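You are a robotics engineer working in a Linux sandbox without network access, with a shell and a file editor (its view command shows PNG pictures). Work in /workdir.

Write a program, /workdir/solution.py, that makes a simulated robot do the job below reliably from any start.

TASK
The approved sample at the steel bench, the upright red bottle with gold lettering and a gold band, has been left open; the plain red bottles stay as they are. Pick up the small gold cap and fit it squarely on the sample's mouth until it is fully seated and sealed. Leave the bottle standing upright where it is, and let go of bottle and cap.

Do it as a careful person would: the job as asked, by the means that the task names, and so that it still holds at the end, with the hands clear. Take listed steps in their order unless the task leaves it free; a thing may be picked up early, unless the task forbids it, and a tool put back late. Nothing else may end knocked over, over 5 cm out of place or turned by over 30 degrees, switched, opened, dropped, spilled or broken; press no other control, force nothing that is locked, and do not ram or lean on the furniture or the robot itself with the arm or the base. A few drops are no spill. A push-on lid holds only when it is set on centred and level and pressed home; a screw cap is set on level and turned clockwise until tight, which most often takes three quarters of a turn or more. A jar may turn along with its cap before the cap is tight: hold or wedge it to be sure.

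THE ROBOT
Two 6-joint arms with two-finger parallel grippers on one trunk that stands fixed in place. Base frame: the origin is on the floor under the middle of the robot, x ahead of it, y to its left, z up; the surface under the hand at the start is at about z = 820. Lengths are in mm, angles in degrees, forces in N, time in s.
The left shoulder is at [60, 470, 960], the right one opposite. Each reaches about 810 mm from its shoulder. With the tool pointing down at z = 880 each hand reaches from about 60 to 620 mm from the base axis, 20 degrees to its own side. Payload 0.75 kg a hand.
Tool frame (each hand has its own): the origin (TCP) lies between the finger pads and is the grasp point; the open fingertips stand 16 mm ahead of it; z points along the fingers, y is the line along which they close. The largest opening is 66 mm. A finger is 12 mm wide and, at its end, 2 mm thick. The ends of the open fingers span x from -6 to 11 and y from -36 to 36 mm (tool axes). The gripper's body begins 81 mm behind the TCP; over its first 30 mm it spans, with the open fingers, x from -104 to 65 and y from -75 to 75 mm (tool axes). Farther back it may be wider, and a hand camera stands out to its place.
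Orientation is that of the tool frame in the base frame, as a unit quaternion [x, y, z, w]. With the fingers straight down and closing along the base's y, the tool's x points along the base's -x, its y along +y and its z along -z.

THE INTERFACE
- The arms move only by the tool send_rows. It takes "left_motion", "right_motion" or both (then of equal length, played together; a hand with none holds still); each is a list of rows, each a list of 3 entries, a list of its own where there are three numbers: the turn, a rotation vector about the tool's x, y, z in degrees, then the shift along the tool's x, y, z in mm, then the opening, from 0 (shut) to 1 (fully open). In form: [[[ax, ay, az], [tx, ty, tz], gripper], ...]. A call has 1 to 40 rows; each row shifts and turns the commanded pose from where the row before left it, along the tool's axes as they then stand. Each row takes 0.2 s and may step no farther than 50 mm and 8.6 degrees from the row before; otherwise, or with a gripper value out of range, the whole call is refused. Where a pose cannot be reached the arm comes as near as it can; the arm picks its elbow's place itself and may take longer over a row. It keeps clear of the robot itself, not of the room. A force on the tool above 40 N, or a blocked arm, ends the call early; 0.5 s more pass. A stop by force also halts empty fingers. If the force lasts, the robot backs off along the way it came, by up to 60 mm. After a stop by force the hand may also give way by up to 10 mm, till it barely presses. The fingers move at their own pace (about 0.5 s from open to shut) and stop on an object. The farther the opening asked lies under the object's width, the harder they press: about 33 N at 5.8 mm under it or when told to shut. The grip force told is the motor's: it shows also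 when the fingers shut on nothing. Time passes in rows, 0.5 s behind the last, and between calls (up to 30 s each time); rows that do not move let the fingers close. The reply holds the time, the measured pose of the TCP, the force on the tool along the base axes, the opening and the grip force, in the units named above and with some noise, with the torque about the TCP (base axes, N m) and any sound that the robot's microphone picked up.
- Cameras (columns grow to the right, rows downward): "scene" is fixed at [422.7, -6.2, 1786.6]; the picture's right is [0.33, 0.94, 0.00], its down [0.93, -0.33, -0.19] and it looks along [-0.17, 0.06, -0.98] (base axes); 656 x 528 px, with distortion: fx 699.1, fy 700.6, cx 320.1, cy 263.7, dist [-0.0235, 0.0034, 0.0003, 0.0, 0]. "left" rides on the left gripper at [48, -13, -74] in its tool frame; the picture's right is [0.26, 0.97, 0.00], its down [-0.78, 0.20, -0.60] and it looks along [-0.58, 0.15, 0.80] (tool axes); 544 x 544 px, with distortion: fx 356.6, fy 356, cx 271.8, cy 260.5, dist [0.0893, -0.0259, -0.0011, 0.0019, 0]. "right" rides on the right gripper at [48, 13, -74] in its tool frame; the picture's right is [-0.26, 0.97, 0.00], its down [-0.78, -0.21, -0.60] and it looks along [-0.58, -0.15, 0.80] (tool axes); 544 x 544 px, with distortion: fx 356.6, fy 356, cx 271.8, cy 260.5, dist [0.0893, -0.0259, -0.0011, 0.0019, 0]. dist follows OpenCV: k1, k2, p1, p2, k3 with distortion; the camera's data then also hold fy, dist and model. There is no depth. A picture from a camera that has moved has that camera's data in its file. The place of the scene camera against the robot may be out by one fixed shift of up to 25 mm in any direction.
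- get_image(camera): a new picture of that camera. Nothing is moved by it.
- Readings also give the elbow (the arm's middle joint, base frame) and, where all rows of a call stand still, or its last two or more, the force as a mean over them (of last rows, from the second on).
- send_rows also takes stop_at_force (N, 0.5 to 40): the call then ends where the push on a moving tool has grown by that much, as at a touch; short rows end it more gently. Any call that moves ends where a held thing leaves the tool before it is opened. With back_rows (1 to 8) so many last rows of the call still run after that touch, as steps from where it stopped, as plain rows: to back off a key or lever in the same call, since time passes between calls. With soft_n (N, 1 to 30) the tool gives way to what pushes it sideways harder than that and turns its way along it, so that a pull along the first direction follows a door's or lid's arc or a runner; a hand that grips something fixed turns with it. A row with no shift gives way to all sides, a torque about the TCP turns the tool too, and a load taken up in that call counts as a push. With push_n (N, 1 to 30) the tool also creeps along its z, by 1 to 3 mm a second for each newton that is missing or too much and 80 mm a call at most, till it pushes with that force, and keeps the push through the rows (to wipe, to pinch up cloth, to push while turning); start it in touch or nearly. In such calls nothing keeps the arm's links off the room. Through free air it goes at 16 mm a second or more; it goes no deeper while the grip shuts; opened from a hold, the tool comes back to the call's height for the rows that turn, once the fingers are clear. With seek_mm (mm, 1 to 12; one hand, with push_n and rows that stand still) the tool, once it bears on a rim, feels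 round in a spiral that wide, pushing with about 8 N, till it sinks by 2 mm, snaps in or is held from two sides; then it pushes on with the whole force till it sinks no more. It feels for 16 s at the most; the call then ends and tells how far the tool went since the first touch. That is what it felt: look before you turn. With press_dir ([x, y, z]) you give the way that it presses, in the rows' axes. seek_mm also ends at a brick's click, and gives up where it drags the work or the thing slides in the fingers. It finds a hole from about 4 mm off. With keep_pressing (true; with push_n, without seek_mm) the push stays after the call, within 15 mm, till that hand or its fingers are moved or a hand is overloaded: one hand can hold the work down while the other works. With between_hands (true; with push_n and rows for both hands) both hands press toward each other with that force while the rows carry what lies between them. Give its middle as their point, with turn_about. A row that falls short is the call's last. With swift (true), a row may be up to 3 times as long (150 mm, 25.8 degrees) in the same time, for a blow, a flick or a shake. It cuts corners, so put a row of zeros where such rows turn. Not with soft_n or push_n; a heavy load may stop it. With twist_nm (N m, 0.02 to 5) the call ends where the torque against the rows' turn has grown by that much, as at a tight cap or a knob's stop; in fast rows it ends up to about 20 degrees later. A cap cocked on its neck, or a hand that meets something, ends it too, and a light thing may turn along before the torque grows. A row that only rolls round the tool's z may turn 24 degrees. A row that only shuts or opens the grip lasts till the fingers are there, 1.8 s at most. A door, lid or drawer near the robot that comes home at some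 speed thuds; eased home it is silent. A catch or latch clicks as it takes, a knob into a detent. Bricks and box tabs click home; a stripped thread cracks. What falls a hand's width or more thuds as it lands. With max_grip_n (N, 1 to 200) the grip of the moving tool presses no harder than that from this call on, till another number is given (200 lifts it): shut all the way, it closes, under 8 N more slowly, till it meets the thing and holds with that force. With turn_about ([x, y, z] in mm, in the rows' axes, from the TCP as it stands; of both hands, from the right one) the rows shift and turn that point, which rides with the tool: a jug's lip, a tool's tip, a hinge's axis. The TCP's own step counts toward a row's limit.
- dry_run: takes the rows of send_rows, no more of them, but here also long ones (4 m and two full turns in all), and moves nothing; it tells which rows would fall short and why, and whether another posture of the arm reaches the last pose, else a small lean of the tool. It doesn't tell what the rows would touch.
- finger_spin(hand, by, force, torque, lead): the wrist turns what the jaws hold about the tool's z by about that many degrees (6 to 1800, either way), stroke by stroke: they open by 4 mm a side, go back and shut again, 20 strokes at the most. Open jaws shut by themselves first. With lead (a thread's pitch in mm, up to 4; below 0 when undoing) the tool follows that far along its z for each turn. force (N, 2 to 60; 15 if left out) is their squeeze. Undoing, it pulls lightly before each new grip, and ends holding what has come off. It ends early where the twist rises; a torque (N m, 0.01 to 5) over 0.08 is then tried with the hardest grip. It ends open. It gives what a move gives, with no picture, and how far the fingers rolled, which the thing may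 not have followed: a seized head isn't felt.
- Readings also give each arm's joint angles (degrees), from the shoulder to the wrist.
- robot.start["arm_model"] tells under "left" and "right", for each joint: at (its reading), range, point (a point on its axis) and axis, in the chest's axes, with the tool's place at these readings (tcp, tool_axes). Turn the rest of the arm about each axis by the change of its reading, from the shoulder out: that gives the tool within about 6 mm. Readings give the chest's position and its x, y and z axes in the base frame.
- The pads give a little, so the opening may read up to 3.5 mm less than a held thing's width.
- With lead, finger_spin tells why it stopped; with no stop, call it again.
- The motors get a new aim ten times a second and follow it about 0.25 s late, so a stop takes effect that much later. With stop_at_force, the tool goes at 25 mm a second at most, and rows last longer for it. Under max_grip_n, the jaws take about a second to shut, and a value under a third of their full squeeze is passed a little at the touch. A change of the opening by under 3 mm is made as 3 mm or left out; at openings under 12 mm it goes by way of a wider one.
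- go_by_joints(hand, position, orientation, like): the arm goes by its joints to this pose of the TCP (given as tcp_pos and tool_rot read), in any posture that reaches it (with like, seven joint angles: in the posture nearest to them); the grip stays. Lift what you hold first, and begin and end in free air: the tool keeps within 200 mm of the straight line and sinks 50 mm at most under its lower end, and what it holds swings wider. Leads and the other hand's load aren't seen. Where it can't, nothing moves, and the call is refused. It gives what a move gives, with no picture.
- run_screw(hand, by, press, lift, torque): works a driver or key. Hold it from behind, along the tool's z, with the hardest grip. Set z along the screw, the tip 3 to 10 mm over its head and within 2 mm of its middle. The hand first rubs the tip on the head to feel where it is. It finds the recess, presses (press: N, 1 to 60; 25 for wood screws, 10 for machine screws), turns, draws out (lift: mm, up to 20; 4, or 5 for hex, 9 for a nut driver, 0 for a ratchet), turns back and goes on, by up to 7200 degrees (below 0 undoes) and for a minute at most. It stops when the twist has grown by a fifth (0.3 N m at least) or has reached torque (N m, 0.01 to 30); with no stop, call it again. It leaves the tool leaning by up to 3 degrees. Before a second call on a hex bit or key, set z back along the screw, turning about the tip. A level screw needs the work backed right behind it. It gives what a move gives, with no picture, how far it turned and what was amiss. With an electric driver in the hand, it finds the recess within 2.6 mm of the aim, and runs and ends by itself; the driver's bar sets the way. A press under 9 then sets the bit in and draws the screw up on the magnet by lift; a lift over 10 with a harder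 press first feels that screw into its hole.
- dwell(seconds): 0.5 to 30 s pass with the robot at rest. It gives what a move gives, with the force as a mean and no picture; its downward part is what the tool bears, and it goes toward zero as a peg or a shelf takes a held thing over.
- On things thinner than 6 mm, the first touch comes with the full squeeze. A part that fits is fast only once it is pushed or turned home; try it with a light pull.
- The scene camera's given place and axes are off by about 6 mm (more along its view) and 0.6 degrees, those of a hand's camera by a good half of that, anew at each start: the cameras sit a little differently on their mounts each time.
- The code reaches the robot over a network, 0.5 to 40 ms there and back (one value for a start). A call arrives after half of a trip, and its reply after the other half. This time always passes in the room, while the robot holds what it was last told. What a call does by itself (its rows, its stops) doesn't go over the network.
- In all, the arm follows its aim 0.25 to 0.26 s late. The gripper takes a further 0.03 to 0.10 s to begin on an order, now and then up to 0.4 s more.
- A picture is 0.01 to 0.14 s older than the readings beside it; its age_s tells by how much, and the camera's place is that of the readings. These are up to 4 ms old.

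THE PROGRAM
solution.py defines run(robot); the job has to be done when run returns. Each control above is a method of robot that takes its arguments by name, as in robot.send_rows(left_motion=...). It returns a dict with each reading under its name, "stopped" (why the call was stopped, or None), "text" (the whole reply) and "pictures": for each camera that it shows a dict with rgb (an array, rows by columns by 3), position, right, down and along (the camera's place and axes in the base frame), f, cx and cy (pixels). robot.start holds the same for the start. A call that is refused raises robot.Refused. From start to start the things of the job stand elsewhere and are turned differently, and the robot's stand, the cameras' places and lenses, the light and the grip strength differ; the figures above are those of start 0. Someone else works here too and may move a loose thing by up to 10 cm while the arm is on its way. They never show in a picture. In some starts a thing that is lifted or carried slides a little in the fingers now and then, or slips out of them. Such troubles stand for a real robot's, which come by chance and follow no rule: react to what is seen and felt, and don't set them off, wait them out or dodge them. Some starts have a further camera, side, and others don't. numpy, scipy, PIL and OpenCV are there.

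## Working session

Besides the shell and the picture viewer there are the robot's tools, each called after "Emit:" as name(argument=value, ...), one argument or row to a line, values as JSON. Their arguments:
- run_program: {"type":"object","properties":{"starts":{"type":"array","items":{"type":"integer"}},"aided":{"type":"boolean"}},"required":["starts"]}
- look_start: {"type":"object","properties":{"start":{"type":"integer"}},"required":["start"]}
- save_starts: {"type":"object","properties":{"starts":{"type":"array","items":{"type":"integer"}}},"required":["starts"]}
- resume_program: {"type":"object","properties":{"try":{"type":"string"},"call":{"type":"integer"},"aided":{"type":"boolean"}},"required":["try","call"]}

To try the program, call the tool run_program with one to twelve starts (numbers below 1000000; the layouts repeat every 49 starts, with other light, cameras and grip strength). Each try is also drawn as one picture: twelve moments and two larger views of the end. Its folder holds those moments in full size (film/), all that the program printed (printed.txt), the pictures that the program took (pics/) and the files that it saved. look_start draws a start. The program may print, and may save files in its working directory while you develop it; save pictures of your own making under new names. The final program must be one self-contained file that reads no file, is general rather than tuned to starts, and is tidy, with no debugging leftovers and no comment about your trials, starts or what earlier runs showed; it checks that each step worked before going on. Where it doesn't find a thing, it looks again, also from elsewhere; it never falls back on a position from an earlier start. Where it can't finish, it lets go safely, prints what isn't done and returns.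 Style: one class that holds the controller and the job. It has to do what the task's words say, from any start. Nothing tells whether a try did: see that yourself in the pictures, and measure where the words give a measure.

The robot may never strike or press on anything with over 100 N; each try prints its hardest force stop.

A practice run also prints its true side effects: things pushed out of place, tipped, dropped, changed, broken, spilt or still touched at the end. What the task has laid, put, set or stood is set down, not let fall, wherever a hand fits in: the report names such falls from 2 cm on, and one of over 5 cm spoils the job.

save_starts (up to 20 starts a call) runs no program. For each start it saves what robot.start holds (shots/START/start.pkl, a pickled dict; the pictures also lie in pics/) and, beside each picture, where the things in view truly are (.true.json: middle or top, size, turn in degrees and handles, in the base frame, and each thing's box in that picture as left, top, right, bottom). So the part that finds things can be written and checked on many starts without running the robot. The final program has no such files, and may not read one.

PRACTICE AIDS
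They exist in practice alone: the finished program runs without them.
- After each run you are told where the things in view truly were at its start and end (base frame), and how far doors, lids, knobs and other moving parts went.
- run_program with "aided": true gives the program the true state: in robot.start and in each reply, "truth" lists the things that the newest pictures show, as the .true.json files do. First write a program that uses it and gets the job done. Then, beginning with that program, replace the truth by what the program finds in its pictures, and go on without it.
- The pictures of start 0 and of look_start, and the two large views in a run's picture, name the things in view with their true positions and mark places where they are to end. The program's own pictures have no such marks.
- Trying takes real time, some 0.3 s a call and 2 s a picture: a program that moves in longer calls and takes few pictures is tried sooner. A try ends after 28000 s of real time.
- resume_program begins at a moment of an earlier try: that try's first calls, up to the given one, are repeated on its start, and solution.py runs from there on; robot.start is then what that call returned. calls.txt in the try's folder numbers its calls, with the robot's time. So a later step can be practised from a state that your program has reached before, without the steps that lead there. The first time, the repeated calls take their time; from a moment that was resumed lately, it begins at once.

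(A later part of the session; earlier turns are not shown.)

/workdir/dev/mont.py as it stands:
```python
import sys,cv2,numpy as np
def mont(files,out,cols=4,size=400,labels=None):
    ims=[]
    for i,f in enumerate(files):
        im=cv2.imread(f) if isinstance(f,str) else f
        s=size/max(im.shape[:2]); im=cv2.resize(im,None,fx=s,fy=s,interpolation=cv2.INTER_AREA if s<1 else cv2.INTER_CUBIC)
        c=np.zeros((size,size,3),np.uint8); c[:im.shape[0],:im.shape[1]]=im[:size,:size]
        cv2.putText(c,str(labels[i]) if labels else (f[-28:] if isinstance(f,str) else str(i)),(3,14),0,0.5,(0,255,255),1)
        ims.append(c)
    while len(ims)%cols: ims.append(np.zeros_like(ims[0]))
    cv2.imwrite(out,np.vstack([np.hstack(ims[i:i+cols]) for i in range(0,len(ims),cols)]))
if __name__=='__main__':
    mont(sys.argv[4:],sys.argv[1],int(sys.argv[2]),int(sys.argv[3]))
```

Emit:
run_program(
  starts=[258750,107127,261642,13951,961057,909796,167557,836069,75625,648142,647645,2061],
)

```text
start 258750: the program ran to its end; ended at 82 s after 62 calls; force stops 0; side effects: none; picture: runs/031_start258750/film.png
truly, at the start (base frame, mm): approved sample bottle middle [440.0, 92.0, 942.0], turned -90.0 degrees; gold bottle cap middle [500.0, 292.0, 833.0], turned -90.0 degrees; bench scale middle [430.0, 92.0, 829.0], turned -90.0 degrees; bench scale tare button middle [344.0, 37.0, 839.0], slid to -0.0 (shut 0.0, open 2.0)
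truly, at the end (base frame, mm): approved sample bottle middle [440.0, 92.0, 942.0], turned -90.0 degrees; gold bottle cap middle [440.0, 92.0, 1037.0], turned -123.0 degrees; bench scale tare button middle [344.0, 37.0, 839.0], slid to -0.0 (shut 0.0, open 2.0); bench scale middle [430.0, 92.0, 829.0], turned -90.0 degrees
truly, parts that move: bench scale tare button slides from 0 (shut) to 2 (open) mm: -0 at the start, -0 to -0 on the way, -0 at the end; conveyor main switch turns from 0 (shut) to 90 (open) degrees: 90 at the start, 90 to 90 on the way, 90 at the end; speed dial turns from 0 (shut) to 180 (open) degrees: 90 at the start, 90 to 90 on the way, 90 at the end
Done: the cap is seated on the sample.

start 107127: the program ran to its end; ended at 80 s after 61 calls; force stops 0; side effects: none; picture: runs/031_start107127/film.png
truly, at the start (base frame, mm): approved sample bottle middle [340.0, -58.0, 942.0], turned -90.0 degrees; bench scale tare button middle [244.0, -113.0, 839.0], slid to -0.0 (shut 0.0, open 2.0); bench scale middle [330.0, -58.0, 829.0], turned -90.0 degrees; gold bottle cap middle [400.0, 142.0, 833.0], turned -90.0 degrees; plain red bottle middle [525.0, 362.0, 924.0], turned -10.0 degrees; green rubber squeegee middle [510.0, 252.0, 822.0], turned -102.0 degrees; plain red bottle middle [640.0, 272.0, 924.0], turned -90.0 degrees; steel water bowl middle [585.0, 92.0, 850.0], turned -90.0 degrees; gold band decal middle [483.0, -255.0, 820.0], its own corners [[467.0, -180.0, 820.0], [473.0, -330.0, 820.0], [499.0, -330.0, 820.0], [493.0, -180.0, 820.0]], 100% lying open
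truly, at the end (base frame, mm): approved sample bottle middle [340.0, -57.0, 942.0], turned -90.0 degrees; gold bottle cap middle [340.0, -57.0, 1037.0], turned -112.0 degrees; bench scale tare button middle [244.0, -113.0, 839.0], slid to -0.0 (shut 0.0, open 2.0); bench scale middle [330.0, -58.0, 829.0], turned -90.0 degrees; plain red bottle middle [525.0, 362.0, 924.0], turned -10.0 degrees; gold band decal middle [483.0, -255.0, 820.0], its own corners [[467.0, -180.0, 820.0], [473.0, -330.0, 820.0], [499.0, -330.0, 820.0], [493.0, -180.0, 820.0]], 100% lying open; gold band decal middle [526.0, -255.0, 820.0], its own corners [[513.0, -180.0, 820.0], [513.0, -330.0, 820.0], [539.0, -330.0, 820.0], [539.0, -180.0, 820.0]], 100% lying open; green rubber squeegee middle [510.0, 252.0, 822.0], turned -102.0 degrees; film with spare decals middle [528.0, -285.0, 820.0], its own corners [[461.0, -165.0, 820.0], [460.0, -405.0, 820.0], [595.0, -405.0, 820.0], [596.0, -165.0, 820.0]], 100% lying open; gold name decal middle [526.0, -372.0, 820.0], its own corners [[476.0, -357.0, 820.0], [478.0, -393.0, 820.0], [576.0, -387.0, 820.0], [574.0, -351.0, 820.0]], 100% lying open
truly, parts that move: bench scale tare button slides from 0 (shut) to 2 (open) mm: -0 at the start, -0 to -0 on the way, -0 at the end; conveyor main switch turns from 0 (shut) to 90 (open) degrees: 90 at the start, 90 to 90 on the way, 90 at the end; speed dial turns from 0 (shut) to 180 (open) degrees: 90 at the start, 90 to 90 on the way, 90 at the end; green start key slides from 0 (shut) to 6 (open) mm: -0 at the start, -0 to -0 on the way, -0 at the end; red stop key slides from 0 (shut) to 6 (open) mm: -0 at the start, -0 to -0 on the way, -0 at the end
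Done: the cap is seated on the sample.

start 261642: the program ran to its end; ended at 124 s after 97 calls; force stops 0; side effects: none; picture: runs/031_start261642/film.png
truly, at the start (base frame, mm): approved sample bottle middle [344.0, -150.0, 942.0], turned -90.0 degrees; bench scale tare button middle [248.0, -205.0, 839.0], slid to -0.0 (shut 0.0, open 2.0); bench scale middle [334.0, -150.0, 829.0], turned -90.0 degrees; plain red bottle middle [529.0, 270.0, 924.0], turned -10.0 degrees; water spray trigger middle [640.0, 635.0, 1000.0], turned to -0.0 degrees (shut 0.0, open 20.0); gold band decal middle [533.0, -255.0, 820.0], its own corners [[517.0, -181.0, 820.0], [523.0, -331.0, 820.0], [549.0, -330.0, 820.0], [543.0, -180.0, 820.0]], 100% lying open; gold bottle cap middle [404.0, 50.0, 833.0], turned -90.0 degrees
truly, at the end (base frame, mm): approved sample bottle middle [344.0, -150.0, 942.0], turned -90.0 degrees; gold bottle cap middle [344.0, -150.0, 1037.0], turned -100.0 degrees; bench scale tare button middle [248.0, -205.0, 839.0], slid to -0.0 (shut 0.0, open 2.0); bench scale middle [334.0, -150.0, 829.0], turned -90.0 degrees; plain red bottle middle [529.0, 270.0, 924.0], turned -10.0 degrees; green rubber squeegee middle [514.0, 160.0, 822.0], turned -102.0 degrees; gold band decal middle [533.0, -255.0, 820.0], its own corners [[517.0, -181.0, 820.0], [523.0, -331.0, 820.0], [549.0, -330.0, 820.0], [543.0, -180.0, 820.0]], 100% lying open
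truly, parts that move: bench scale tare button slides from 0 (shut) to 2 (open) mm: -0 at the start, -0 to -0 on the way, -0 at the end; water spray trigger turns from 0 (shut) to 20 (open) degrees: -0 at the start, -0 to -0 on the way, -0 at the end; conveyor main switch turns from 0 (shut) to 90 (open) degrees: 90 at the start, 90 to 90 on the way, 90 at the end; speed dial turns from 0 (shut) to 180 (open) degrees: 90 at the start, 90 to 90 on the way, 90 at the end; green start key slides from 0 (shut) to 6 (open) mm: -0 at the start, -0 to -0 on the way, -0 at the end; emergency stop slides from 0 (shut) to 9 (open) mm: 0 at the start, 0 to 0 on the way, 0 at the end
Done: the cap is seated on the sample.

start 13951: the program ran to its end; ended at 84 s after 59 calls; force stops 0; side effects: none; picture: runs/031_start13951/film.png
truly, at the start (base frame, mm): approved sample bottle middle [440.0, -29.0, 942.0], turned -90.0 degrees; bench scale tare button middle [344.0, -84.0, 839.0], slid to -0.0 (shut 0.0, open 2.0); bench scale middle [430.0, -29.0, 829.0], turned -90.0 degrees; gold bottle cap middle [500.0, 171.0, 833.0], turned -90.0 degrees
truly, at the end (base frame, mm): approved sample bottle middle [440.0, -29.0, 942.0], turned -90.0 degrees; gold bottle cap middle [440.0, -29.0, 1037.0], turned -108.0 degrees; bench scale tare button middle [344.0, -84.0, 839.0], slid to -0.0 (shut 0.0, open 2.0); bench scale middle [430.0, -29.0, 829.0], turned -90.0 degrees
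truly, parts that move: bench scale tare button slides from 0 (shut) to 2 (open) mm: -0 at the start, -0 to -0 on the way, -0 at the end; conveyor main switch turns from 0 (shut) to 90 (open) degrees: 90 at the start, 90 to 90 on the way, 90 at the end; speed dial turns from 0 (shut) to 180 (open) degrees: 90 at the start, 90 to 90 on the way, 90 at the end; green start key slides from 0 (shut) to 6 (open) mm: -0 at the start, -0 to -0 on the way, -0 at the end; red stop key slides from 0 (shut) to 6 (open) mm: -0 at the start, -0 to -0 on the way, -0 at the end; emergency stop slides from 0 (shut) to 9 (open) mm: 0 at the start, 0 to 0 on the way, 0 at the end
Done: the cap is seated on the sample.

start 961057: the program ran to its end; ended at 78 s after 58 calls; force stops 0; side effects: none; picture: runs/031_start961057/film.png
truly, at the start (base frame, mm): approved sample bottle middle [390.0, -54.0, 942.0], turned -90.0 degrees; bench scale tare button middle [294.0, -109.0, 839.0], slid to -0.0 (shut 0.0, open 2.0); bench scale middle [380.0, -54.0, 829.0], turned -90.0 degrees; gold bottle cap middle [450.0, 146.0, 833.0], turned -90.0 degrees
truly, at the end (base frame, mm): approved sample bottle middle [390.0, -54.0, 942.0], turned -90.0 degrees; gold bottle cap middle [390.0, -54.0, 1037.0], turned -108.0 degrees; bench scale tare button middle [294.0, -109.0, 839.0], slid to -0.0 (shut 0.0, open 2.0); bench scale middle [380.0, -54.0, 829.0], turned -90.0 degrees; plain red bottle middle [575.0, 366.0, 924.0], turned -10.0 degrees; gold band decal middle [533.0, -305.0, 820.0], its own corners [[517.0, -230.0, 820.0], [523.0, -380.0, 820.0], [549.0, -380.0, 820.0], [543.0, -230.0, 820.0]], 100% lying open
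truly, parts that move: bench scale tare button slides from 0 (shut) to 2 (open) mm: -0 at the start, -0 to -0 on the way, -0 at the end; conveyor main switch turns from 0 (shut) to 90 (open) degrees: 90 at the start, 90 to 90 on the way, 90 at the end; speed dial turns from 0 (shut) to 180 (open) degrees: 90 at the start, 90 to 90 on the way, 90 at the end; green start key slides from 0 (shut) to 6 (open) mm: -0 at the start, -0 to -0 on the way, -0 at the end
Done: the cap is seated on the sample.

start 909796: the program ran to its end; ended at 81 s after 62 calls; force stops 0; side effects: none; picture: runs/031_start909796/film.png
truly, at the start (base frame, mm): approved sample bottle middle [340.0, -58.0, 942.0], turned -90.0 degrees; bench scale tare button middle [244.0, -113.0, 839.0], slid to -0.0 (shut 0.0, open 2.0); bench scale middle [330.0, -58.0, 829.0], turned -90.0 degrees; gold bottle cap middle [400.0, 142.0, 833.0], turned -90.0 degrees; plain red bottle middle [525.0, 362.0, 924.0], turned -10.0 degrees; green rubber squeegee middle [510.0, 252.0, 822.0], turned -102.0 degrees; plain red bottle middle [640.0, 272.0, 924.0], turned -90.0 degrees; steel water bowl middle [585.0, 92.0, 850.0], turned -90.0 degrees; gold band decal middle [483.0, -255.0, 820.0], its own corners [[467.0, -180.0, 820.0], [473.0, -330.0, 820.0], [499.0, -330.0, 820.0], [493.0, -180.0, 820.0]], 100% lying open
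truly, at the end (base frame, mm): approved sample bottle middle [340.0, -58.0, 942.0], turned -90.0 degrees; gold bottle cap middle [340.0, -58.0, 1037.0], turned -110.0 degrees; bench scale tare button middle [244.0, -113.0, 839.0], slid to -0.0 (shut 0.0, open 2.0); bench scale middle [330.0, -58.0, 829.0], turned -90.0 degrees; plain red bottle middle [525.0, 362.0, 924.0], turned -10.0 degrees; gold band decal middle [483.0, -255.0, 820.0], its own corners [[467.0, -180.0, 820.0], [473.0, -330.0, 820.0], [499.0, -330.0, 820.0], [493.0, -180.0, 820.0]], 100% lying open; green rubber squeegee middle [510.0, 252.0, 822.0], turned -102.0 degrees; gold band decal middle [526.0, -255.0, 820.0], its own corners [[513.0, -180.0, 820.0], [513.0, -330.0, 820.0], [539.0, -330.0, 820.0], [539.0, -180.0, 820.0]], 100% lying open; film with spare decals middle [528.0, -285.0, 820.0], its own corners [[461.0, -165.0, 820.0], [460.0, -405.0, 820.0], [595.0, -405.0, 820.0], [596.0, -165.0, 820.0]], 100% lying open; gold name decal middle [526.0, -372.0, 820.0], its own corners [[476.0, -357.0, 820.0], [478.0, -393.0, 820.0], [576.0, -387.0, 820.0], [574.0, -351.0, 820.0]], 100% lying open
truly, parts that move: bench scale tare button slides from 0 (shut) to 2 (open) mm: -0 at the start, -0 to -0 on the way, -0 at the end; conveyor main switch turns from 0 (shut) to 90 (open) degrees: 90 at the start, 90 to 90 on the way, 90 at the end; speed dial turns from 0 (shut) to 180 (open) degrees: 90 at the start, 90 to 90 on the way, 90 at the end; green start key slides from 0 (shut) to 6 (open) mm: -0 at the start, -0 to -0 on the way, -0 at the end; red stop key slides from 0 (shut) to 6 (open) mm: -0 at the start, -0 to -0 on the way, -0 at the end
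Done: the cap is seated on the sample.

start 167557: the program ran to its end; ended at 80 s after 62 calls; force stops 0; side effects: none; picture: runs/031_start167557/film.png
truly, at the start (base frame, mm): approved sample bottle middle [340.0, -14.0, 942.0], turned -90.0 degrees; bench scale tare button middle [244.0, -69.0, 839.0], slid to -0.0 (shut 0.0, open 2.0); gold bottle cap middle [400.0, 186.0, 833.0], turned -90.0 degrees; bench scale middle [330.0, -14.0, 829.0], turned -90.0 degrees; plain red bottle middle [525.0, 406.0, 924.0], turned -10.0 degrees; green rubber squeegee middle [510.0, 296.0, 822.0], turned -102.0 degrees; gold band decal middle [483.0, -255.0, 820.0], its own corners [[467.0, -180.0, 820.0], [473.0, -330.0, 820.0], [499.0, -330.0, 820.0], [493.0, -180.0, 820.0]], 100% lying open; steel water bowl middle [585.0, 136.0, 850.0], turned -90.0 degrees; plain red bottle middle [640.0, 316.0, 924.0], turned -90.0 degrees; gold band decal middle [526.0, -255.0, 820.0], its own corners [[513.0, -180.0, 820.0], [513.0, -330.0, 820.0], [539.0, -330.0, 820.0], [539.0, -180.0, 820.0]], 100% lying open
truly, at the end (base frame, mm): approved sample bottle middle [340.0, -14.0, 942.0], turned -89.0 degrees; gold bottle cap middle [340.0, -14.0, 1037.0], turned -110.0 degrees; bench scale tare button middle [244.0, -69.0, 839.0], slid to -0.0 (shut 0.0, open 2.0); plain red bottle middle [525.0, 406.0, 924.0], turned -10.0 degrees; bench scale middle [330.0, -14.0, 829.0], turned -90.0 degrees; gold band decal middle [483.0, -255.0, 820.0], its own corners [[467.0, -180.0, 820.0], [473.0, -330.0, 820.0], [499.0, -330.0, 820.0], [493.0, -180.0, 820.0]], 100% lying open; green rubber squeegee middle [510.0, 296.0, 822.0], turned -102.0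 degrees; gold band decal middle [526.0, -255.0, 820.0], its own corners [[513.0, -180.0, 820.0], [513.0, -330.0, 820.0], [539.0, -330.0, 820.0], [539.0, -180.0, 820.0]], 100% lying open; film with spare decals middle [528.0, -285.0, 820.0], its own corners [[461.0, -165.0, 820.0], [460.0, -405.0, 820.0], [595.0, -405.0, 820.0], [596.0, -165.0, 820.0]], 100% lying open
truly, parts that move: bench scale tare button slides from 0 (shut) to 2 (open) mm: -0 at the start, -0 to -0 on the way, -0 at the end; conveyor main switch turns from 0 (shut) to 90 (open) degrees: 90 at the start, 90 to 90 on the way, 90 at the end; speed dial turns from 0 (shut) to 180 (open) degrees: 90 at the start, 90 to 90 on the way, 90 at the end; green start key slides from 0 (shut) to 6 (open) mm: -0 at the start, -0 to -0 on the way, -0 at the end
Done: the cap is seated on the sample.

start 836069: the program ran to its end; ended at 114 s after 87 calls; force stops 0; side effects: none; picture: runs/031_start836069/film.png
truly, at the start (base frame, mm): approved sample bottle middle [344.0, -150.0, 942.0], turned -90.0 degrees; bench scale tare button middle [248.0, -205.0, 839.0], slid to -0.0 (shut 0.0, open 2.0); bench scale middle [334.0, -150.0, 829.0], turned -90.0 degrees; plain red bottle middle [529.0, 270.0, 924.0], turned -10.0 degrees; water spray trigger middle [640.0, 635.0, 1000.0], turned to -0.0 degrees (shut 0.0, open 20.0); gold bottle cap middle [404.0, 50.0, 833.0], turned -90.0 degrees; gold band decal middle [533.0, -255.0, 820.0], its own corners [[517.0, -180.0, 820.0], [523.0, -330.0, 820.0], [549.0, -330.0, 820.0], [543.0, -180.0, 820.0]], 100% lying open; gold band decal middle [576.0, -255.0, 820.0], its own corners [[563.0, -180.0, 820.0], [563.0,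 -330.0, 820.0], [589.0, -330.0, 820.0], [589.0, -180.0, 820.0]], 100% lying open; film with spare decals middle [578.0, -285.0, 820.0], its own corners [[511.0, -165.0, 820.0], [510.0, -405.0, 820.0], [645.0, -405.0, 820.0], [646.0, -165.0, 820.0]], 100% lying open
truly, at the end (base frame, mm): approved sample bottle middle [344.0, -150.0, 942.0], turned -90.0 degrees; gold bottle cap middle [344.0, -150.0, 1037.0], turned -58.0 degrees; bench scale tare button middle [248.0, -205.0, 839.0], slid to -0.0 (shut 0.0, open 2.0); bench scale middle [334.0, -150.0, 829.0], turned -90.0 degrees; plain red bottle middle [529.0, 270.0, 924.0], turned -10.0 degrees; green rubber squeegee middle [514.0, 160.0, 822.0], turned -102.0 degrees; gold band decal middle [533.0, -255.0, 820.0], its own corners [[517.0, -180.0, 820.0], [523.0, -330.0, 820.0], [549.0, -330.0, 820.0], [543.0, -180.0, 820.0]], 100% lying open
truly, parts that move: bench scale tare button slides from 0 (shut) to 2 (open) mm: -0 at the start, -0 to -0 on the way, -0 at the end; water spray trigger turns from 0 (shut) to 20 (open) degrees: -0 at the start, -0 to -0 on the way, -0 at the end; conveyor main switch turns from 0 (shut) to 90 (open) degrees: 90 at the start, 90 to 90 on the way, 90 at the end; speed dial turns from 0 (shut) to 180 (open) degrees: 90 at the start, 90 to 90 on the way, 90 at the end; green start key slides from 0 (shut) to 6 (open) mm: -0 at the start, -0 to -0 on the way, -0 at the end; emergency stop slides from 0 (shut) to 9 (open) mm: 0 at the start, 0 to 0 on the way, 0 at the end; red stop key slides from 0 (shut) to 6 (open) mm: -0 at the start, -0 to -0 on the way, -0 at the end
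Done: the cap is seated on the sample.

start 75625: the program ran to its end; ended at 128 s after 96 calls; force stops 0; side effects: none; picture: runs/031_start75625/film.png
truly, at the start (base frame, mm): approved sample bottle middle [390.0, -85.0, 942.0], turned -90.0 degrees; bench scale tare button middle [294.0, -140.0, 839.0], slid to -0.0 (shut 0.0, open 2.0); bench scale middle [380.0, -85.0, 829.0], turned -90.0 degrees; gold bottle cap middle [450.0, 115.0, 833.0], turned -90.0 degrees
truly, at the end (base frame, mm): approved sample bottle middle [390.0, -85.0, 942.0], turned -90.0 degrees; gold bottle cap middle [390.0, -85.0, 1037.0], turned -103.0 degrees; bench scale tare button middle [294.0, -140.0, 839.0], slid to -0.0 (shut 0.0, open 2.0); bench scale middle [380.0, -85.0, 829.0], turned -90.0 degrees; plain red bottle middle [575.0, 335.0, 924.0], turned -10.0 degrees; gold band decal middle [533.0, -255.0, 820.0], its own corners [[517.0, -181.0, 820.0], [523.0, -331.0, 820.0], [549.0, -330.0, 820.0], [543.0, -180.0, 820.0]], 100% lying open
truly, parts that move: bench scale tare button slides from 0 (shut) to 2 (open) mm: -0 at the start, -0 to -0 on the way, -0 at the end; conveyor main switch turns from 0 (shut) to 90 (open) degrees: 90 at the start, 90 to 90 on the way, 90 at the end; speed dial turns from 0 (shut) to 180 (open) degrees: 90 at the start, 90 to 90 on the way, 90 at the end; green start key slides from 0 (shut) to 6 (open) mm: -0 at the start, -0 to -0 on the way, -0 at the end; red stop key slides from 0 (shut) to 6 (open) mm: -0 at the start, -0 to -0 on the way, -0 at the end; emergency stop slides from 0 (shut) to 9 (open) mm: 0 at the start, 0 to 0 on the way, 0 at the end
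Done: the cap is seated on the sample.

start 648142: the program ran to its end; ended at 163 s after 119 calls; force stops 0; side effects: none; picture: runs/031_start648142/film.png
truly, at the start (base frame, mm): approved sample bottle middle [440.0, -127.0, 942.0], turned -90.0 degrees; bench scale tare button middle [344.0, -182.0, 839.0], slid to -0.0 (shut 0.0, open 2.0); bench scale middle [430.0, -127.0, 829.0], turned -90.0 degrees; plain red bottle middle [625.0, 293.0, 924.0], turned -10.0 degrees
truly, at the end (base frame, mm): approved sample bottle middle [440.0, -127.0, 942.0], turned -90.0 degrees; gold bottle cap middle [440.0, -127.0, 1037.0], turned -110.0 degrees; bench scale tare button middle [344.0, -182.0, 839.0], slid to -0.0 (shut 0.0, open 2.0); bench scale middle [430.0, -127.0, 829.0], turned -90.0 degrees
truly, parts that move: bench scale tare button slides from 0 (shut) to 2 (open) mm: -0 at the start, -0 to -0 on the way, -0 at the end; conveyor main switch turns from 0 (shut) to 90 (open) degrees: 90 at the start, 90 to 90 on the way, 90 at the end; speed dial turns from 0 (shut) to 180 (open) degrees: 90 at the start, 90 to 90 on the way, 90 at the end; green start key slides from 0 (shut) to 6 (open) mm: -0 at the start, -0 to -0 on the way, -0 at the end; red stop key slides from 0 (shut) to 6 (open) mm: -0 at the start, -0 to -0 on the way, -0 at the end; emergency stop slides from 0 (shut) to 9 (open) mm: 0 at the start, 0 to 0 on the way, 0 at the end
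Done: the cap is seated on the sample.

start 647645: the program ran to its end; ended at 75 s after 57 calls; force stops 0; side effects: none; picture: runs/031_start647645/film.png
truly, at the start (base frame, mm): approved sample bottle middle [390.0, 34.0, 942.0], turned -90.0 degrees; gold bottle cap middle [450.0, 234.0, 833.0], turned -90.0 degrees; bench scale middle [380.0, 34.0, 829.0], turned -90.0 degrees; bench scale tare button middle [294.0, -21.0, 839.0], slid to -0.0 (shut 0.0, open 2.0); plain red bottle middle [575.0, 454.0, 924.0], turned -10.0 degrees
truly, at the end (base frame, mm): approved sample bottle middle [390.0, 34.0, 942.0], turned -90.0 degrees; gold bottle cap middle [390.0, 34.0, 1037.0], turned -109.0 degrees; bench scale tare button middle [294.0, -21.0, 839.0], slid to -0.0 (shut 0.0, open 2.0); bench scale middle [380.0, 34.0, 829.0], turned -90.0 degrees; gold band decal middle [533.0, -205.0, 820.0], its own corners [[517.0, -130.0, 820.0], [523.0, -280.0, 820.0], [549.0, -280.0, 820.0], [543.0, -130.0, 820.0]], 100% lying open
truly, parts that move: bench scale tare button slides from 0 (shut) to 2 (open) mm: -0 at the start, -0 to -0 on the way, -0 at the end; conveyor main switch turns from 0 (shut) to 90 (open) degrees: 90 at the start, 90 to 90 on the way, 90 at the end
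Done: the cap is seated on the sample.

start 2061: the program ran to its end; ended at 113 s after 84 calls; force stops 0; side effects: none; picture: runs/031_start2061/film.png
truly, at the start (base frame, mm): approved sample bottle middle [338.0, -100.0, 942.0], turned -90.0 degrees; bench scale tare button middle [242.0, -155.0, 839.0], slid to -0.0 (shut 0.0, open 2.0); bench scale middle [328.0, -100.0, 829.0], turned -90.0 degrees; gold bottle cap middle [398.0, 100.0, 833.0], turned -90.0 degrees; plain red bottle middle [523.0, 320.0, 924.0], turned -10.0 degrees; green rubber squeegee middle [508.0, 210.0, 822.0], turned -102.0 degrees; gold band decal middle [533.0, -205.0, 820.0], its own corners [[517.0, -130.0, 820.0], [523.0, -280.0, 820.0], [549.0, -280.0, 820.0], [543.0, -130.0, 820.0]], 100% lying open; steel water bowl middle [583.0, 50.0, 850.0], turned -90.0 degrees
truly, at the end (base frame, mm): approved sample bottle middle [338.0, -100.0, 942.0], turned -90.0 degrees; gold bottle cap middle [338.0, -100.0, 1037.0], turned -102.0 degrees; bench scale tare button middle [242.0, -155.0, 839.0], slid to -0.0 (shut 0.0, open 2.0); bench scale middle [328.0, -100.0, 829.0], turned -90.0 degrees; plain red bottle middle [523.0, 320.0, 924.0], turned -10.0 degrees; green rubber squeegee middle [508.0, 210.0, 822.0], turned -102.0 degrees; gold band decal middle [533.0, -205.0, 820.0], its own corners [[517.0, -130.0, 820.0], [523.0, -280.0, 820.0], [549.0, -280.0, 820.0], [543.0, -130.0, 820.0]], 100% lying open
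truly, parts that move: bench scale tare button slides from 0 (shut) to 2 (open) mm: -0 at the start, -0 to -0 on the way, -0 at the end; conveyor main switch turns from 0 (shut) to 90 (open) degrees: 90 at the start, 90 to 90 on the way, 90 at the end; speed dial turns from 0 (shut) to 180 (open) degrees: 90 at the start, 90 to 90 on the way, 90 at the end; green start key slides from 0 (shut) to 6 (open) mm: -0 at the start, -0 to -0 on the way, -0 at the end; red stop key slides from 0 (shut) to 6 (open) mm: -0 at the start, -0 to -0 on the way, -0 at the end; emergency stop slides from 0 (shut) to 9 (open) mm: 0 at the start, 0 to 0 on the way, 0 at the end
Done: the cap is seated on the sample.
```

Emit:
run_program(
  starts=[811371,219830,913934,133053,40,41,42,43,44,45,46,47],
)

```text
start 811371: the program ran to its end; ended at 79 s after 57 calls; force stops 0; side effects: none; picture: runs/032_start811371/film.png
truly, at the start (base frame, mm): approved sample bottle middle [440.0, -5.0, 942.0], turned -90.0 degrees; bench scale tare button middle [344.0, -60.0, 839.0], slid to -0.0 (shut 0.0, open 2.0); bench scale middle [430.0, -5.0, 829.0], turned -90.0 degrees; gold bottle cap middle [500.0, 195.0, 833.0], turned -90.0 degrees
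truly, at the end (base frame, mm): approved sample bottle middle [440.0, -5.0, 942.0], turned -90.0 degrees; gold bottle cap middle [440.0, -5.0, 1037.0], turned -109.0 degrees; bench scale tare button middle [344.0, -60.0, 839.0], slid to -0.0 (shut 0.0, open 2.0)
truly, parts that move: bench scale tare button slides from 0 (shut) to 2 (open) mm: -0 at the start, -0 to -0 on the way, -0 at the end; conveyor main switch turns from 0 (shut) to 90 (open) degrees: 90 at the start, 90 to 90 on the way, 90 at the end; speed dial turns from 0 (shut) to 180 (open) degrees: 90 at the start, 90 to 90 on the way, 90 at the end
Done: the cap is seated on the sample.

start 219830: the program ran to its end; ended at 93 s after 71 calls; force stops 0; side effects: none; picture: runs/032_start219830/film.png
truly, at the start (base frame, mm): approved sample bottle middle [350.0, -100.0, 942.0], turned -90.0 degrees; bench scale tare button middle [254.0, -155.0, 839.0], slid to -0.0 (shut 0.0, open 2.0); bench scale middle [340.0, -100.0, 829.0], turned -90.0 degrees; gold bottle cap middle [410.0, 100.0, 833.0], turned -90.0 degrees; plain red bottle middle [535.0, 320.0, 924.0], turned -10.0 degrees; green rubber squeegee middle [520.0, 210.0, 822.0], turned -102.0 degrees; gold band decal middle [533.0, -205.0, 820.0], its own corners [[517.0, -131.0, 820.0], [523.0, -281.0, 820.0], [549.0, -280.0, 820.0], [543.0, -130.0, 820.0]], 100% lying open
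truly, at the end (base frame, mm): approved sample bottle middle [350.0, -100.0, 942.0], turned -90.0 degrees; gold bottle cap middle [350.0, -100.0, 1037.0], turned -107.0 degrees; bench scale tare button middle [254.0, -155.0, 839.0], slid to -0.0 (shut 0.0, open 2.0); bench scale middle [340.0, -100.0, 829.0], turned -90.0 degrees; plain red bottle middle [535.0, 320.0, 924.0], turned -10.0 degrees; green rubber squeegee middle [520.0, 210.0, 822.0], turned -102.0 degrees; gold band decal middle [533.0, -205.0, 820.0], its own corners [[517.0, -131.0, 820.0], [523.0, -281.0, 820.0], [549.0, -280.0, 820.0], [543.0, -130.0, 820.0]], 100% lying open
truly, parts that move: bench scale tare button slides from 0 (shut) to 2 (open) mm: -0 at the start, -0 to -0 on the way, -0 at the end; conveyor main switch turns from 0 (shut) to 90 (open) degrees: 90 at the start, 90 to 90 on the way, 90 at the end; speed dial turns from 0 (shut) to 180 (open) degrees: 90 at the start, 90 to 90 on the way, 90 at the end; green start key slides from 0 (shut) to 6 (open) mm: -0 at the start, -0 to -0 on the way, -0 at the end; red stop key slides from 0 (shut) to 6 (open) mm: -0 at the start, -0 to -0 on the way, -0 at the end; emergency stop slides from 0 (shut) to 9 (open) mm: 0 at the start, 0 to 0 on the way, 0 at the end
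Done: the cap is seated on the sample.

start 913934: the program ran to its end; ended at 89 s after 63 calls; force stops 0; side effects: none; picture: runs/032_start913934/film.png
truly, at the start (base frame, mm): approved sample bottle middle [440.0, -29.0, 942.0], turned -90.0 degrees; bench scale tare button middle [344.0, -84.0, 839.0], slid to -0.0 (shut 0.0, open 2.0); bench scale middle [430.0, -29.0, 829.0], turned -90.0 degrees; gold bottle cap middle [500.0, 171.0, 833.0], turned -90.0 degrees
truly, at the end (base frame, mm): approved sample bottle middle [440.0, -29.0, 942.0], turned -90.0 degrees; gold bottle cap middle [440.0, -29.0, 1037.0], turned -117.0 degrees; bench scale tare button middle [344.0, -84.0, 839.0], slid to -0.0 (shut 0.0, open 2.0); bench scale middle [430.0, -29.0, 829.0], turned -90.0 degrees
truly, parts that move: bench scale tare button slides from 0 (shut) to 2 (open) mm: -0 at the start, -0 to -0 on the way, -0 at the end; conveyor main switch turns from 0 (shut) to 90 (open) degrees: 90 at the start, 90 to 90 on the way, 90 at the end; speed dial turns from 0 (shut) to 180 (open) degrees: 90 at the start, 90 to 90 on the way, 90 at the end; green start key slides from 0 (shut) to 6 (open) mm: -0 at the start, -0 to -0 on the way, -0 at the end; red stop key slides from 0 (shut) to 6 (open) mm: -0 at the start, -0 to -0 on the way, -0 at the end; emergency stop slides from 0 (shut) to 9 (open) mm: 0 at the start, 0 to 0 on the way, 0 at the end
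Done: the cap is seated on the sample.

start 133053: the program ran to its end; ended at 131 s after 99 calls; force stops 0; side effects: none; picture: runs/032_start133053/film.png
truly, at the start (base frame, mm): approved sample bottle middle [390.0, -85.0, 942.0], turned -90.0 degrees; bench scale tare button middle [294.0, -140.0, 839.0], slid to -0.0 (shut 0.0, open 2.0); bench scale middle [380.0, -85.0, 829.0], turned -90.0 degrees; gold bottle cap middle [450.0, 115.0, 833.0], turned -90.0 degrees; gold band decal middle [533.0, -255.0, 820.0], its own corners [[517.0, -180.0, 820.0], [523.0, -330.0, 820.0], [549.0, -330.0, 820.0], [543.0, -180.0, 820.0]], 100% lying open; plain red bottle middle [575.0, 335.0, 924.0], turned -10.0 degrees
truly, at the end (base frame, mm): approved sample bottle middle [390.0, -85.0, 942.0], turned -90.0 degrees; gold bottle cap middle [390.0, -85.0, 1037.0], turned -101.0 degrees; bench scale tare button middle [294.0, -140.0, 839.0], slid to -0.0 (shut 0.0, open 2.0); bench scale middle [380.0, -85.0, 829.0], turned -90.0 degrees; plain red bottle middle [575.0, 335.0, 924.0], turned -10.0 degrees; gold band decal middle [533.0, -255.0, 820.0], its own corners [[517.0, -180.0, 820.0], [523.0, -330.0, 820.0], [549.0, -330.0, 820.0], [543.0, -180.0, 820.0]], 100% lying open
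truly, parts that move: bench scale tare button slides from 0 (shut) to 2 (open) mm: -0 at the start, -0 to -0 on the way, -0 at the end; conveyor main switch turns from 0 (shut) to 90 (open) degrees: 90 at the start, 90 to 90 on the way, 90 at the end; speed dial turns from 0 (shut) to 180 (open) degrees: 90 at the start, 90 to 90 on the way, 90 at the end; green start key slides from 0 (shut) to 6 (open) mm: -0 at the start, -0 to -0 on the way, -0 at the end; red stop key slides from 0 (shut) to 6 (open) mm: -0 at the start, -0 to -0 on the way, -0 at the end; emergency stop slides from 0 (shut) to 9 (open) mm: 0 at the start, 0 to 0 on the way, 0 at the end
Done: the cap is seated on the sample.

start 40: the program ran to its end; ended at 83 s after 62 calls; force stops 0; side effects: none; picture: runs/032_start40/film.png
truly, at the start (base frame, mm): approved sample bottle middle [390.0, -178.0, 942.0], turned -90.0 degrees; bench scale tare button middle [294.0, -233.0, 839.0], slid to -0.0 (shut 0.0, open 2.0); bench scale middle [380.0, -178.0, 829.0], turned -90.0 degrees; water spray trigger middle [640.0, 635.0, 1000.0], turned to -0.0 degrees (shut 0.0, open 20.0); gold band decal middle [533.0, -255.0, 820.0], its own corners [[517.0, -181.0, 820.0], [523.0, -331.0, 820.0], [549.0, -330.0, 820.0], [543.0, -180.0, 820.0]], 100% lying open; gold bottle cap middle [450.0, 22.0, 833.0], turned -90.0 degrees; plain red bottle middle [575.0, 242.0, 924.0], turned -10.0 degrees; gold band decal middle [576.0, -255.0, 820.0], its own corners [[563.0, -180.0, 820.0], [563.0, -330.0, 820.0], [589.0, -330.0, 820.0], [589.0, -180.0, 820.0]], 100% lying open; film with spare decals middle [578.0, -285.0, 820.0], its own corners [[510.0, -165.0, 820.0],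 [510.0, -405.0, 820.0], [645.0, -405.0, 820.0], [645.0, -165.0, 820.0]], 100% lying open
truly, at the end (base frame, mm): approved sample bottle middle [390.0, -178.0, 942.0], turned -90.0 degrees; gold bottle cap middle [390.0, -178.0, 1037.0], turned -67.0 degrees; bench scale tare button middle [294.0, -233.0, 839.0], slid to -0.0 (shut 0.0, open 2.0); bench scale middle [380.0, -178.0, 829.0], turned -90.0 degrees; plain red bottle middle [575.0, 242.0, 924.0], turned -10.0 degrees; gold band decal middle [533.0, -255.0, 820.0], its own corners [[517.0, -181.0, 820.0], [523.0, -331.0, 820.0], [549.0, -330.0, 820.0], [543.0, -180.0, 820.0]], 100% lying open
truly, parts that move: bench scale tare button slides from 0 (shut) to 2 (open) mm: -0 at the start, -0 to -0 on the way, -0 at the end; water spray trigger turns from 0 (shut) to 20 (open) degrees: -0 at the start, -0 to -0 on the way, -0 at the end; conveyor main switch turns from 0 (shut) to 90 (open) degrees: 90 at the start, 90 to 90 on the way, 90 at the end; speed dial turns from 0 (shut) to 180 (open) degrees: 90 at the start, 90 to 90 on the way, 90 at the end; green start key slides from 0 (shut) to 6 (open) mm: -0 at the start, -0 to -0 on the way, -0 at the end; red stop key slides from 0 (shut) to 6 (open) mm: -0 at the start, -0 to -0 on the way, -0 at the end; emergency stop slides from 0 (shut) to 9 (open) mm: 0 at the start, 0 to 0 on the way, 0 at the end
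Done: the cap is seated on the sample.

start 41: the program ran to its end; ended at 80 s after 61 calls; force stops 0; side effects: none; picture: runs/032_start41/film.png
truly, at the start (base frame, mm): approved sample bottle middle [390.0, -38.0, 942.0], turned -90.0 degrees; bench scale tare button middle [294.0, -93.0, 839.0], slid to -0.0 (shut 0.0, open 2.0); bench scale middle [380.0, -38.0, 829.0], turned -90.0 degrees; gold bottle cap middle [450.0, 162.0, 833.0], turned -90.0 degrees; gold band decal middle [533.0, -255.0, 820.0], its own corners [[517.0, -180.0, 820.0], [523.0, -330.0, 820.0], [549.0, -330.0, 820.0], [543.0, -180.0, 820.0]], 100% lying open
truly, at the end (base frame, mm): approved sample bottle middle [390.0, -38.0, 942.0], turned -90.0 degrees; gold bottle cap middle [390.0, -38.0, 1037.0], turned -108.0 degrees; bench scale tare button middle [294.0, -93.0, 839.0], slid to -0.0 (shut 0.0, open 2.0); bench scale middle [380.0, -38.0, 829.0], turned -90.0 degrees; plain red bottle middle [575.0, 382.0, 924.0], turned -10.0 degrees; gold band decal middle [533.0, -255.0, 820.0], its own corners [[517.0, -180.0, 820.0], [523.0, -330.0, 820.0], [549.0, -330.0, 820.0], [543.0, -180.0, 820.0]], 100% lying open
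truly, parts that move: bench scale tare button slides from 0 (shut) to 2 (open) mm: -0 at the start, -0 to -0 on the way, -0 at the end; conveyor main switch turns from 0 (shut) to 90 (open) degrees: 90 at the start, 90 to 90 on the way, 90 at the end; speed dial turns from 0 (shut) to 180 (open) degrees: 90 at the start, 90 to 90 on the way, 90 at the end; green start key slides from 0 (shut) to 6 (open) mm: -0 at the start, -0 to -0 on the way, -0 at the end; red stop key slides from 0 (shut) to 6 (open) mm: -0 at the start, -0 to -0 on the way, -0 at the end
Done: the cap is seated on the sample.

start 42: the program ran to its end; ended at 74 s after 57 calls; force stops 0; side effects: none; picture: runs/032_start42/film.png
truly, at the start (base frame, mm): approved sample bottle middle [340.0, -101.0, 942.0], turned -90.0 degrees; bench scale tare button middle [244.0, -156.0, 839.0], slid to -0.0 (shut 0.0, open 2.0); bench scale middle [330.0, -101.0, 829.0], turned -90.0 degrees; gold bottle cap middle [400.0, 99.0, 833.0], turned -90.0 degrees; gold band decal middle [483.0, -255.0, 820.0], its own corners [[467.0, -180.0, 820.0], [473.0, -330.0, 820.0], [499.0, -330.0, 820.0], [493.0, -180.0, 820.0]], 100% lying open; gold band decal middle [526.0, -255.0, 820.0], its own corners [[513.0, -180.0, 820.0], [513.0, -330.0, 820.0], [539.0, -330.0, 820.0], [539.0, -180.0, 820.0]], 100% lying open; film with spare decals middle [528.0, -285.0, 820.0], its own corners [[461.0, -165.0, 820.0], [460.0, -405.0, 820.0], [595.0, -405.0, 820.0], [596.0, -165.0, 820.0]], 100% lying open; plain red bottle middle [525.0, 319.0, 924.0], turned -10.0 degrees; green rubber squeegee middle [510.0, 209.0, 822.0], turned -102.0 degrees; flaked band decal middle [569.0,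 -255.0, 820.0], its own corners [[559.0, -180.0, 820.0], [553.0, -330.0, 820.0], [579.0, -330.0, 820.0], [585.0, -180.0, 820.0]], 100% lying open; steel water bowl middle [585.0, 49.0, 850.0], turned -90.0 degrees; conveyor main switch middle [661.0, -157.0, 890.0], turned to 90.0 degrees (shut 0.0, open 90.0); speed dial middle [661.0, -203.0, 890.0], turned to 90.0 degrees (shut 0.0, open 180.0); green start key middle [661.0, -246.0, 893.0], slid to -0.0 (shut 0.0, open 6.0); gold name decal middle [526.0, -372.0, 820.0], its own corners [[476.0, -357.0, 820.0], [478.0, -393.0, 820.0], [576.0, -387.0, 820.0], [574.0, -351.0, 820.0]], 100% lying open
truly, at the end (base frame, mm): approved sample bottle middle [340.0, -101.0, 942.0], turned -90.0 degrees; gold bottle cap middle [340.0, -101.0, 1037.0], turned -104.0 degrees; bench scale tare button middle [244.0, -156.0, 839.0], slid to -0.0 (shut 0.0, open 2.0); bench scale middle [330.0, -101.0, 829.0], turned -90.0 degrees; plain red bottle middle [525.0, 319.0, 924.0], turned -10.0 degrees; gold band decal middle [483.0, -255.0, 820.0], its own corners [[467.0, -180.0, 820.0], [473.0, -330.0, 820.0], [499.0, -330.0, 820.0], [493.0, -180.0, 820.0]], 100% lying open; green rubber squeegee middle [510.0, 209.0, 822.0], turned -102.0 degrees; gold band decal middle [526.0, -255.0, 820.0], its own corners [[513.0, -180.0, 820.0], [513.0, -330.0, 820.0], [539.0, -330.0, 820.0], [539.0, -180.0, 820.0]], 100% lying open; film with spare decals middle [528.0, -285.0, 820.0], its own corners [[461.0, -165.0, 820.0], [460.0, -405.0, 820.0], [595.0, -405.0, 820.0], [596.0, -165.0, 820.0]], 100% lying open; gold name decal middle [526.0, -372.0, 820.0], its own corners [[476.0, -357.0, 820.0], [478.0, -393.0, 820.0], [576.0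, -387.0, 820.0], [574.0, -351.0, 820.0]], 100% lying open
truly, parts that move: bench scale tare button slides from 0 (shut) to 2 (open) mm: -0 at the start, -0 to -0 on the way, -0 at the end; conveyor main switch turns from 0 (shut) to 90 (open) degrees: 90 at the start, 90 to 90 on the way, 90 at the end; speed dial turns from 0 (shut) to 180 (open) degrees: 90 at the start, 90 to 90 on the way, 90 at the end; green start key slides from 0 (shut) to 6 (open) mm: -0 at the start, -0 to -0 on the way, -0 at the end; red stop key slides from 0 (shut) to 6 (open) mm: -0 at the start, -0 to -0 on the way, -0 at the end; emergency stop slides from 0 (shut) to 9 (open) mm: 0 at the start, 0 to 0 on the way, 0 at the end
Done: the cap is seated on the sample.

start 43: the program ran to its end; ended at 125 s after 96 calls; force stops 0; side effects: none; picture: runs/032_start43/film.png
truly, at the start (base frame, mm): approved sample bottle middle [390.0, -95.0, 942.0], turned -90.0 degrees; bench scale tare button middle [294.0, -150.0, 839.0], slid to -0.0 (shut 0.0, open 2.0); gold bottle cap middle [450.0, 105.0, 833.0], turned -90.0 degrees; bench scale middle [380.0, -95.0, 829.0], turned -90.0 degrees; gold band decal middle [533.0, -305.0, 820.0], its own corners [[517.0, -231.0, 820.0], [523.0, -381.0, 820.0], [549.0, -380.0, 820.0], [543.0, -230.0, 820.0]], 100% lying open; plain red bottle middle [575.0, 325.0, 924.0], turned -10.0 degrees
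truly, at the end (base frame, mm): approved sample bottle middle [390.0, -95.0, 942.0], turned -90.0 degrees; gold bottle cap middle [390.0, -95.0, 1037.0], turned -106.0 degrees; bench scale tare button middle [294.0, -150.0, 839.0], slid to -0.0 (shut 0.0, open 2.0); bench scale middle [380.0, -95.0, 829.0], turned -90.0 degrees; plain red bottle middle [575.0, 325.0, 924.0], turned -10.0 degrees; gold band decal middle [533.0, -305.0, 820.0], its own corners [[517.0, -231.0, 820.0], [523.0, -381.0, 820.0], [549.0, -380.0, 820.0], [543.0, -230.0, 820.0]], 100% lying open
truly, parts that move: bench scale tare button slides from 0 (shut) to 2 (open) mm: -0 at the start, -0 to -0 on the way, -0 at the end; conveyor main switch turns from 0 (shut) to 90 (open) degrees: 90 at the start, 90 to 90 on the way, 90 at the end; speed dial turns from 0 (shut) to 180 (open) degrees: 90 at the start, 90 to 90 on the way, 90 at the end; green start key slides from 0 (shut) to 6 (open) mm: -0 at the start, -0 to -0 on the way, -0 at the end; red stop key slides from 0 (shut) to 6 (open) mm: -0 at the start, -0 to -0 on the way, -0 at the end
Done: the cap is seated on the sample.

start 44: the program ran to its end; ended at 116 s after 88 calls; force stops 0; side effects: none; picture: runs/032_start44/film.png
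truly, at the start (base frame, mm): approved sample bottle middle [390.0, -37.0, 942.0], turned -90.0 degrees; bench scale tare button middle [294.0, -92.0, 839.0], slid to -0.0 (shut 0.0, open 2.0); bench scale middle [380.0, -37.0, 829.0], turned -90.0 degrees; gold bottle cap middle [450.0, 163.0, 833.0], turned -90.0 degrees; gold band decal middle [533.0, -255.0, 820.0], its own corners [[517.0, -181.0, 820.0], [523.0, -331.0, 820.0], [549.0, -330.0, 820.0], [543.0, -180.0, 820.0]], 100% lying open
truly, at the end (base frame, mm): approved sample bottle middle [390.0, -37.0, 942.0], turned -90.0 degrees; gold bottle cap middle [390.0, -37.0, 1037.0], turned -108.0 degrees; bench scale tare button middle [294.0, -92.0, 839.0], slid to -0.0 (shut 0.0, open 2.0); bench scale middle [380.0, -37.0, 829.0], turned -90.0 degrees; gold band decal middle [533.0, -255.0, 820.0], its own corners [[517.0, -181.0, 820.0], [523.0, -331.0, 820.0], [549.0, -330.0, 820.0], [543.0, -180.0, 820.0]], 100% lying open; plain red bottle middle [575.0, 383.0, 924.0], turned -10.0 degrees
truly, parts that move: bench scale tare button slides from 0 (shut) to 2 (open) mm: -0 at the start, -0 to -0 on the way, -0 at the end; conveyor main switch turns from 0 (shut) to 90 (open) degrees: 90 at the start, 90 to 90 on the way, 90 at the end; speed dial turns from 0 (shut) to 180 (open) degrees: 90 at the start, 90 to 90 on the way, 90 at the end; green start key slides from 0 (shut) to 6 (open) mm: -0 at the start, -0 to -0 on the way, -0 at the end
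Done: the cap is seated on the sample.

start 45: the program ran to its end; ended at 76 s after 60 calls; force stops 0; side effects: none; picture: runs/032_start45/film.png
truly, at the start (base frame, mm): approved sample bottle middle [390.0, -24.0, 942.0], turned -90.0 degrees; bench scale tare button middle [294.0, -79.0, 839.0], slid to -0.0 (shut 0.0, open 2.0); bench scale middle [380.0, -24.0, 829.0], turned -90.0 degrees; gold bottle cap middle [450.0, 176.0, 833.0], turned -90.0 degrees; plain red bottle middle [575.0, 396.0, 924.0], turned -10.0 degrees; green rubber squeegee middle [560.0, 286.0, 822.0], turned -102.0 degrees; gold band decal middle [533.0, -255.0, 820.0], its own corners [[517.0, -180.0, 820.0], [523.0, -330.0, 820.0], [549.0, -330.0, 820.0], [543.0, -180.0, 820.0]], 100% lying open
truly, at the end (base frame, mm): approved sample bottle middle [390.0, -24.0, 942.0], turned -90.0 degrees; gold bottle cap middle [390.0, -24.0, 1037.0], turned -108.0 degrees; bench scale tare button middle [294.0, -79.0, 839.0], slid to -0.0 (shut 0.0, open 2.0); bench scale middle [380.0, -24.0, 829.0], turned -90.0 degrees; plain red bottle middle [575.0, 396.0, 924.0], turned -10.0 degrees; gold band decal middle [533.0, -255.0, 820.0], its own corners [[517.0, -180.0, 820.0], [523.0, -330.0, 820.0], [549.0, -330.0, 820.0], [543.0, -180.0, 820.0]], 100% lying open
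truly, parts that move: bench scale tare button slides from 0 (shut) to 2 (open) mm: -0 at the start, -0 to -0 on the way, -0 at the end; conveyor main switch turns from 0 (shut) to 90 (open) degrees: 90 at the start, 90 to 90 on the way, 90 at the end; speed dial turns from 0 (shut) to 180 (open) degrees: 90 at the start, 90 to 90 on the way, 90 at the end
Done: the cap is seated on the sample.

start 46: the program ran to its end; ended at 129 s after 96 calls; force stops 0; side effects: none; picture: runs/032_start46/film.png
truly, at the start (base frame, mm): approved sample bottle middle [440.0, -120.0, 942.0], turned -90.0 degrees; bench scale tare button middle [344.0, -175.0, 839.0], slid to -0.0 (shut 0.0, open 2.0); bench scale middle [430.0, -120.0, 829.0], turned -90.0 degrees; plain red bottle middle [625.0, 300.0, 924.0], turned -10.0 degrees; gold bottle cap middle [500.0, 80.0, 833.0], turned -90.0 degrees
truly, at the end (base frame, mm): approved sample bottle middle [440.0, -120.0, 942.0], turned -90.0 degrees; gold bottle cap middle [440.0, -120.0, 1037.0], turned -107.0 degrees; bench scale tare button middle [344.0, -175.0, 839.0], slid to -0.0 (shut 0.0, open 2.0); bench scale middle [430.0, -120.0, 829.0], turned -90.0 degrees
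truly, parts that move: bench scale tare button slides from 0 (shut) to 2 (open) mm: -0 at the start, -0 to -0 on the way, -0 at the end; conveyor main switch turns from 0 (shut) to 90 (open) degrees: 90 at the start, 90 to 90 on the way, 90 at the end; speed dial turns from 0 (shut) to 180 (open) degrees: 90 at the start, 90 to 90 on the way, 90 at the end; green start key slides from 0 (shut) to 6 (open) mm: -0 at the start, -0 to -0 on the way, -0 at the end; red stop key slides from 0 (shut) to 6 (open) mm: -0 at the start, -0 to -0 on the way, -0 at the end; emergency stop slides from 0 (shut) to 9 (open) mm: 0 at the start, 0 to 0 on the way, 0 at the end
Done: the cap is seated on the sample.

start 47: the program ran to its end; ended at 83 s after 60 calls; force stops 0; side effects: none; picture: runs/032_start47/film.png
truly, at the start (base frame, mm): approved sample bottle middle [440.0, -24.0, 942.0], turned -90.0 degrees; bench scale tare button middle [344.0, -79.0, 839.0], slid to -0.0 (shut 0.0, open 2.0); bench scale middle [430.0, -24.0, 829.0], turned -90.0 degrees; gold bottle cap middle [500.0, 176.0, 833.0], turned -90.0 degrees
truly, at the end (base frame, mm): approved sample bottle middle [440.0, -24.0, 942.0], turned -90.0 degrees; gold bottle cap middle [440.0, -24.0, 1037.0], turned -105.0 degrees; bench scale tare button middle [344.0, -79.0, 839.0], slid to -0.0 (shut 0.0, open 2.0); bench scale middle [430.0, -24.0, 829.0], turned -90.0 degrees
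truly, parts that move: bench scale tare button slides from 0 (shut) to 2 (open) mm: -0 at the start, -0 to -0 on the way, -0 at the end; conveyor main switch turns from 0 (shut) to 90 (open) degrees: 90 at the start, 90 to 90 on the way, 90 at the end
Done: the cap is seated on the sample.
```

```bash
cd /workdir; cmp dev/main.py solution.py && echo same; cat runs/03[12]_*/printed.txt | sort | uniq -c; python - <<'EOF'
import sys,glob,cv2;sys.path.insert(0,'dev')
from mont import mont
runs=['runs/032_start%d'%n for n in (811371,219830,913934,133053,40,41,42,43,44,45,46,47)]
mont([cv2.imread(sorted(glob.glob(r+'/pics/*.png'))[-1])[::-1,::-1].copy() for r in runs],'dev/m1.png',4,400,[r[14:] for r in runs])
EOF
```

```text
same
     24 Done: the cap is seated on the sample.
```

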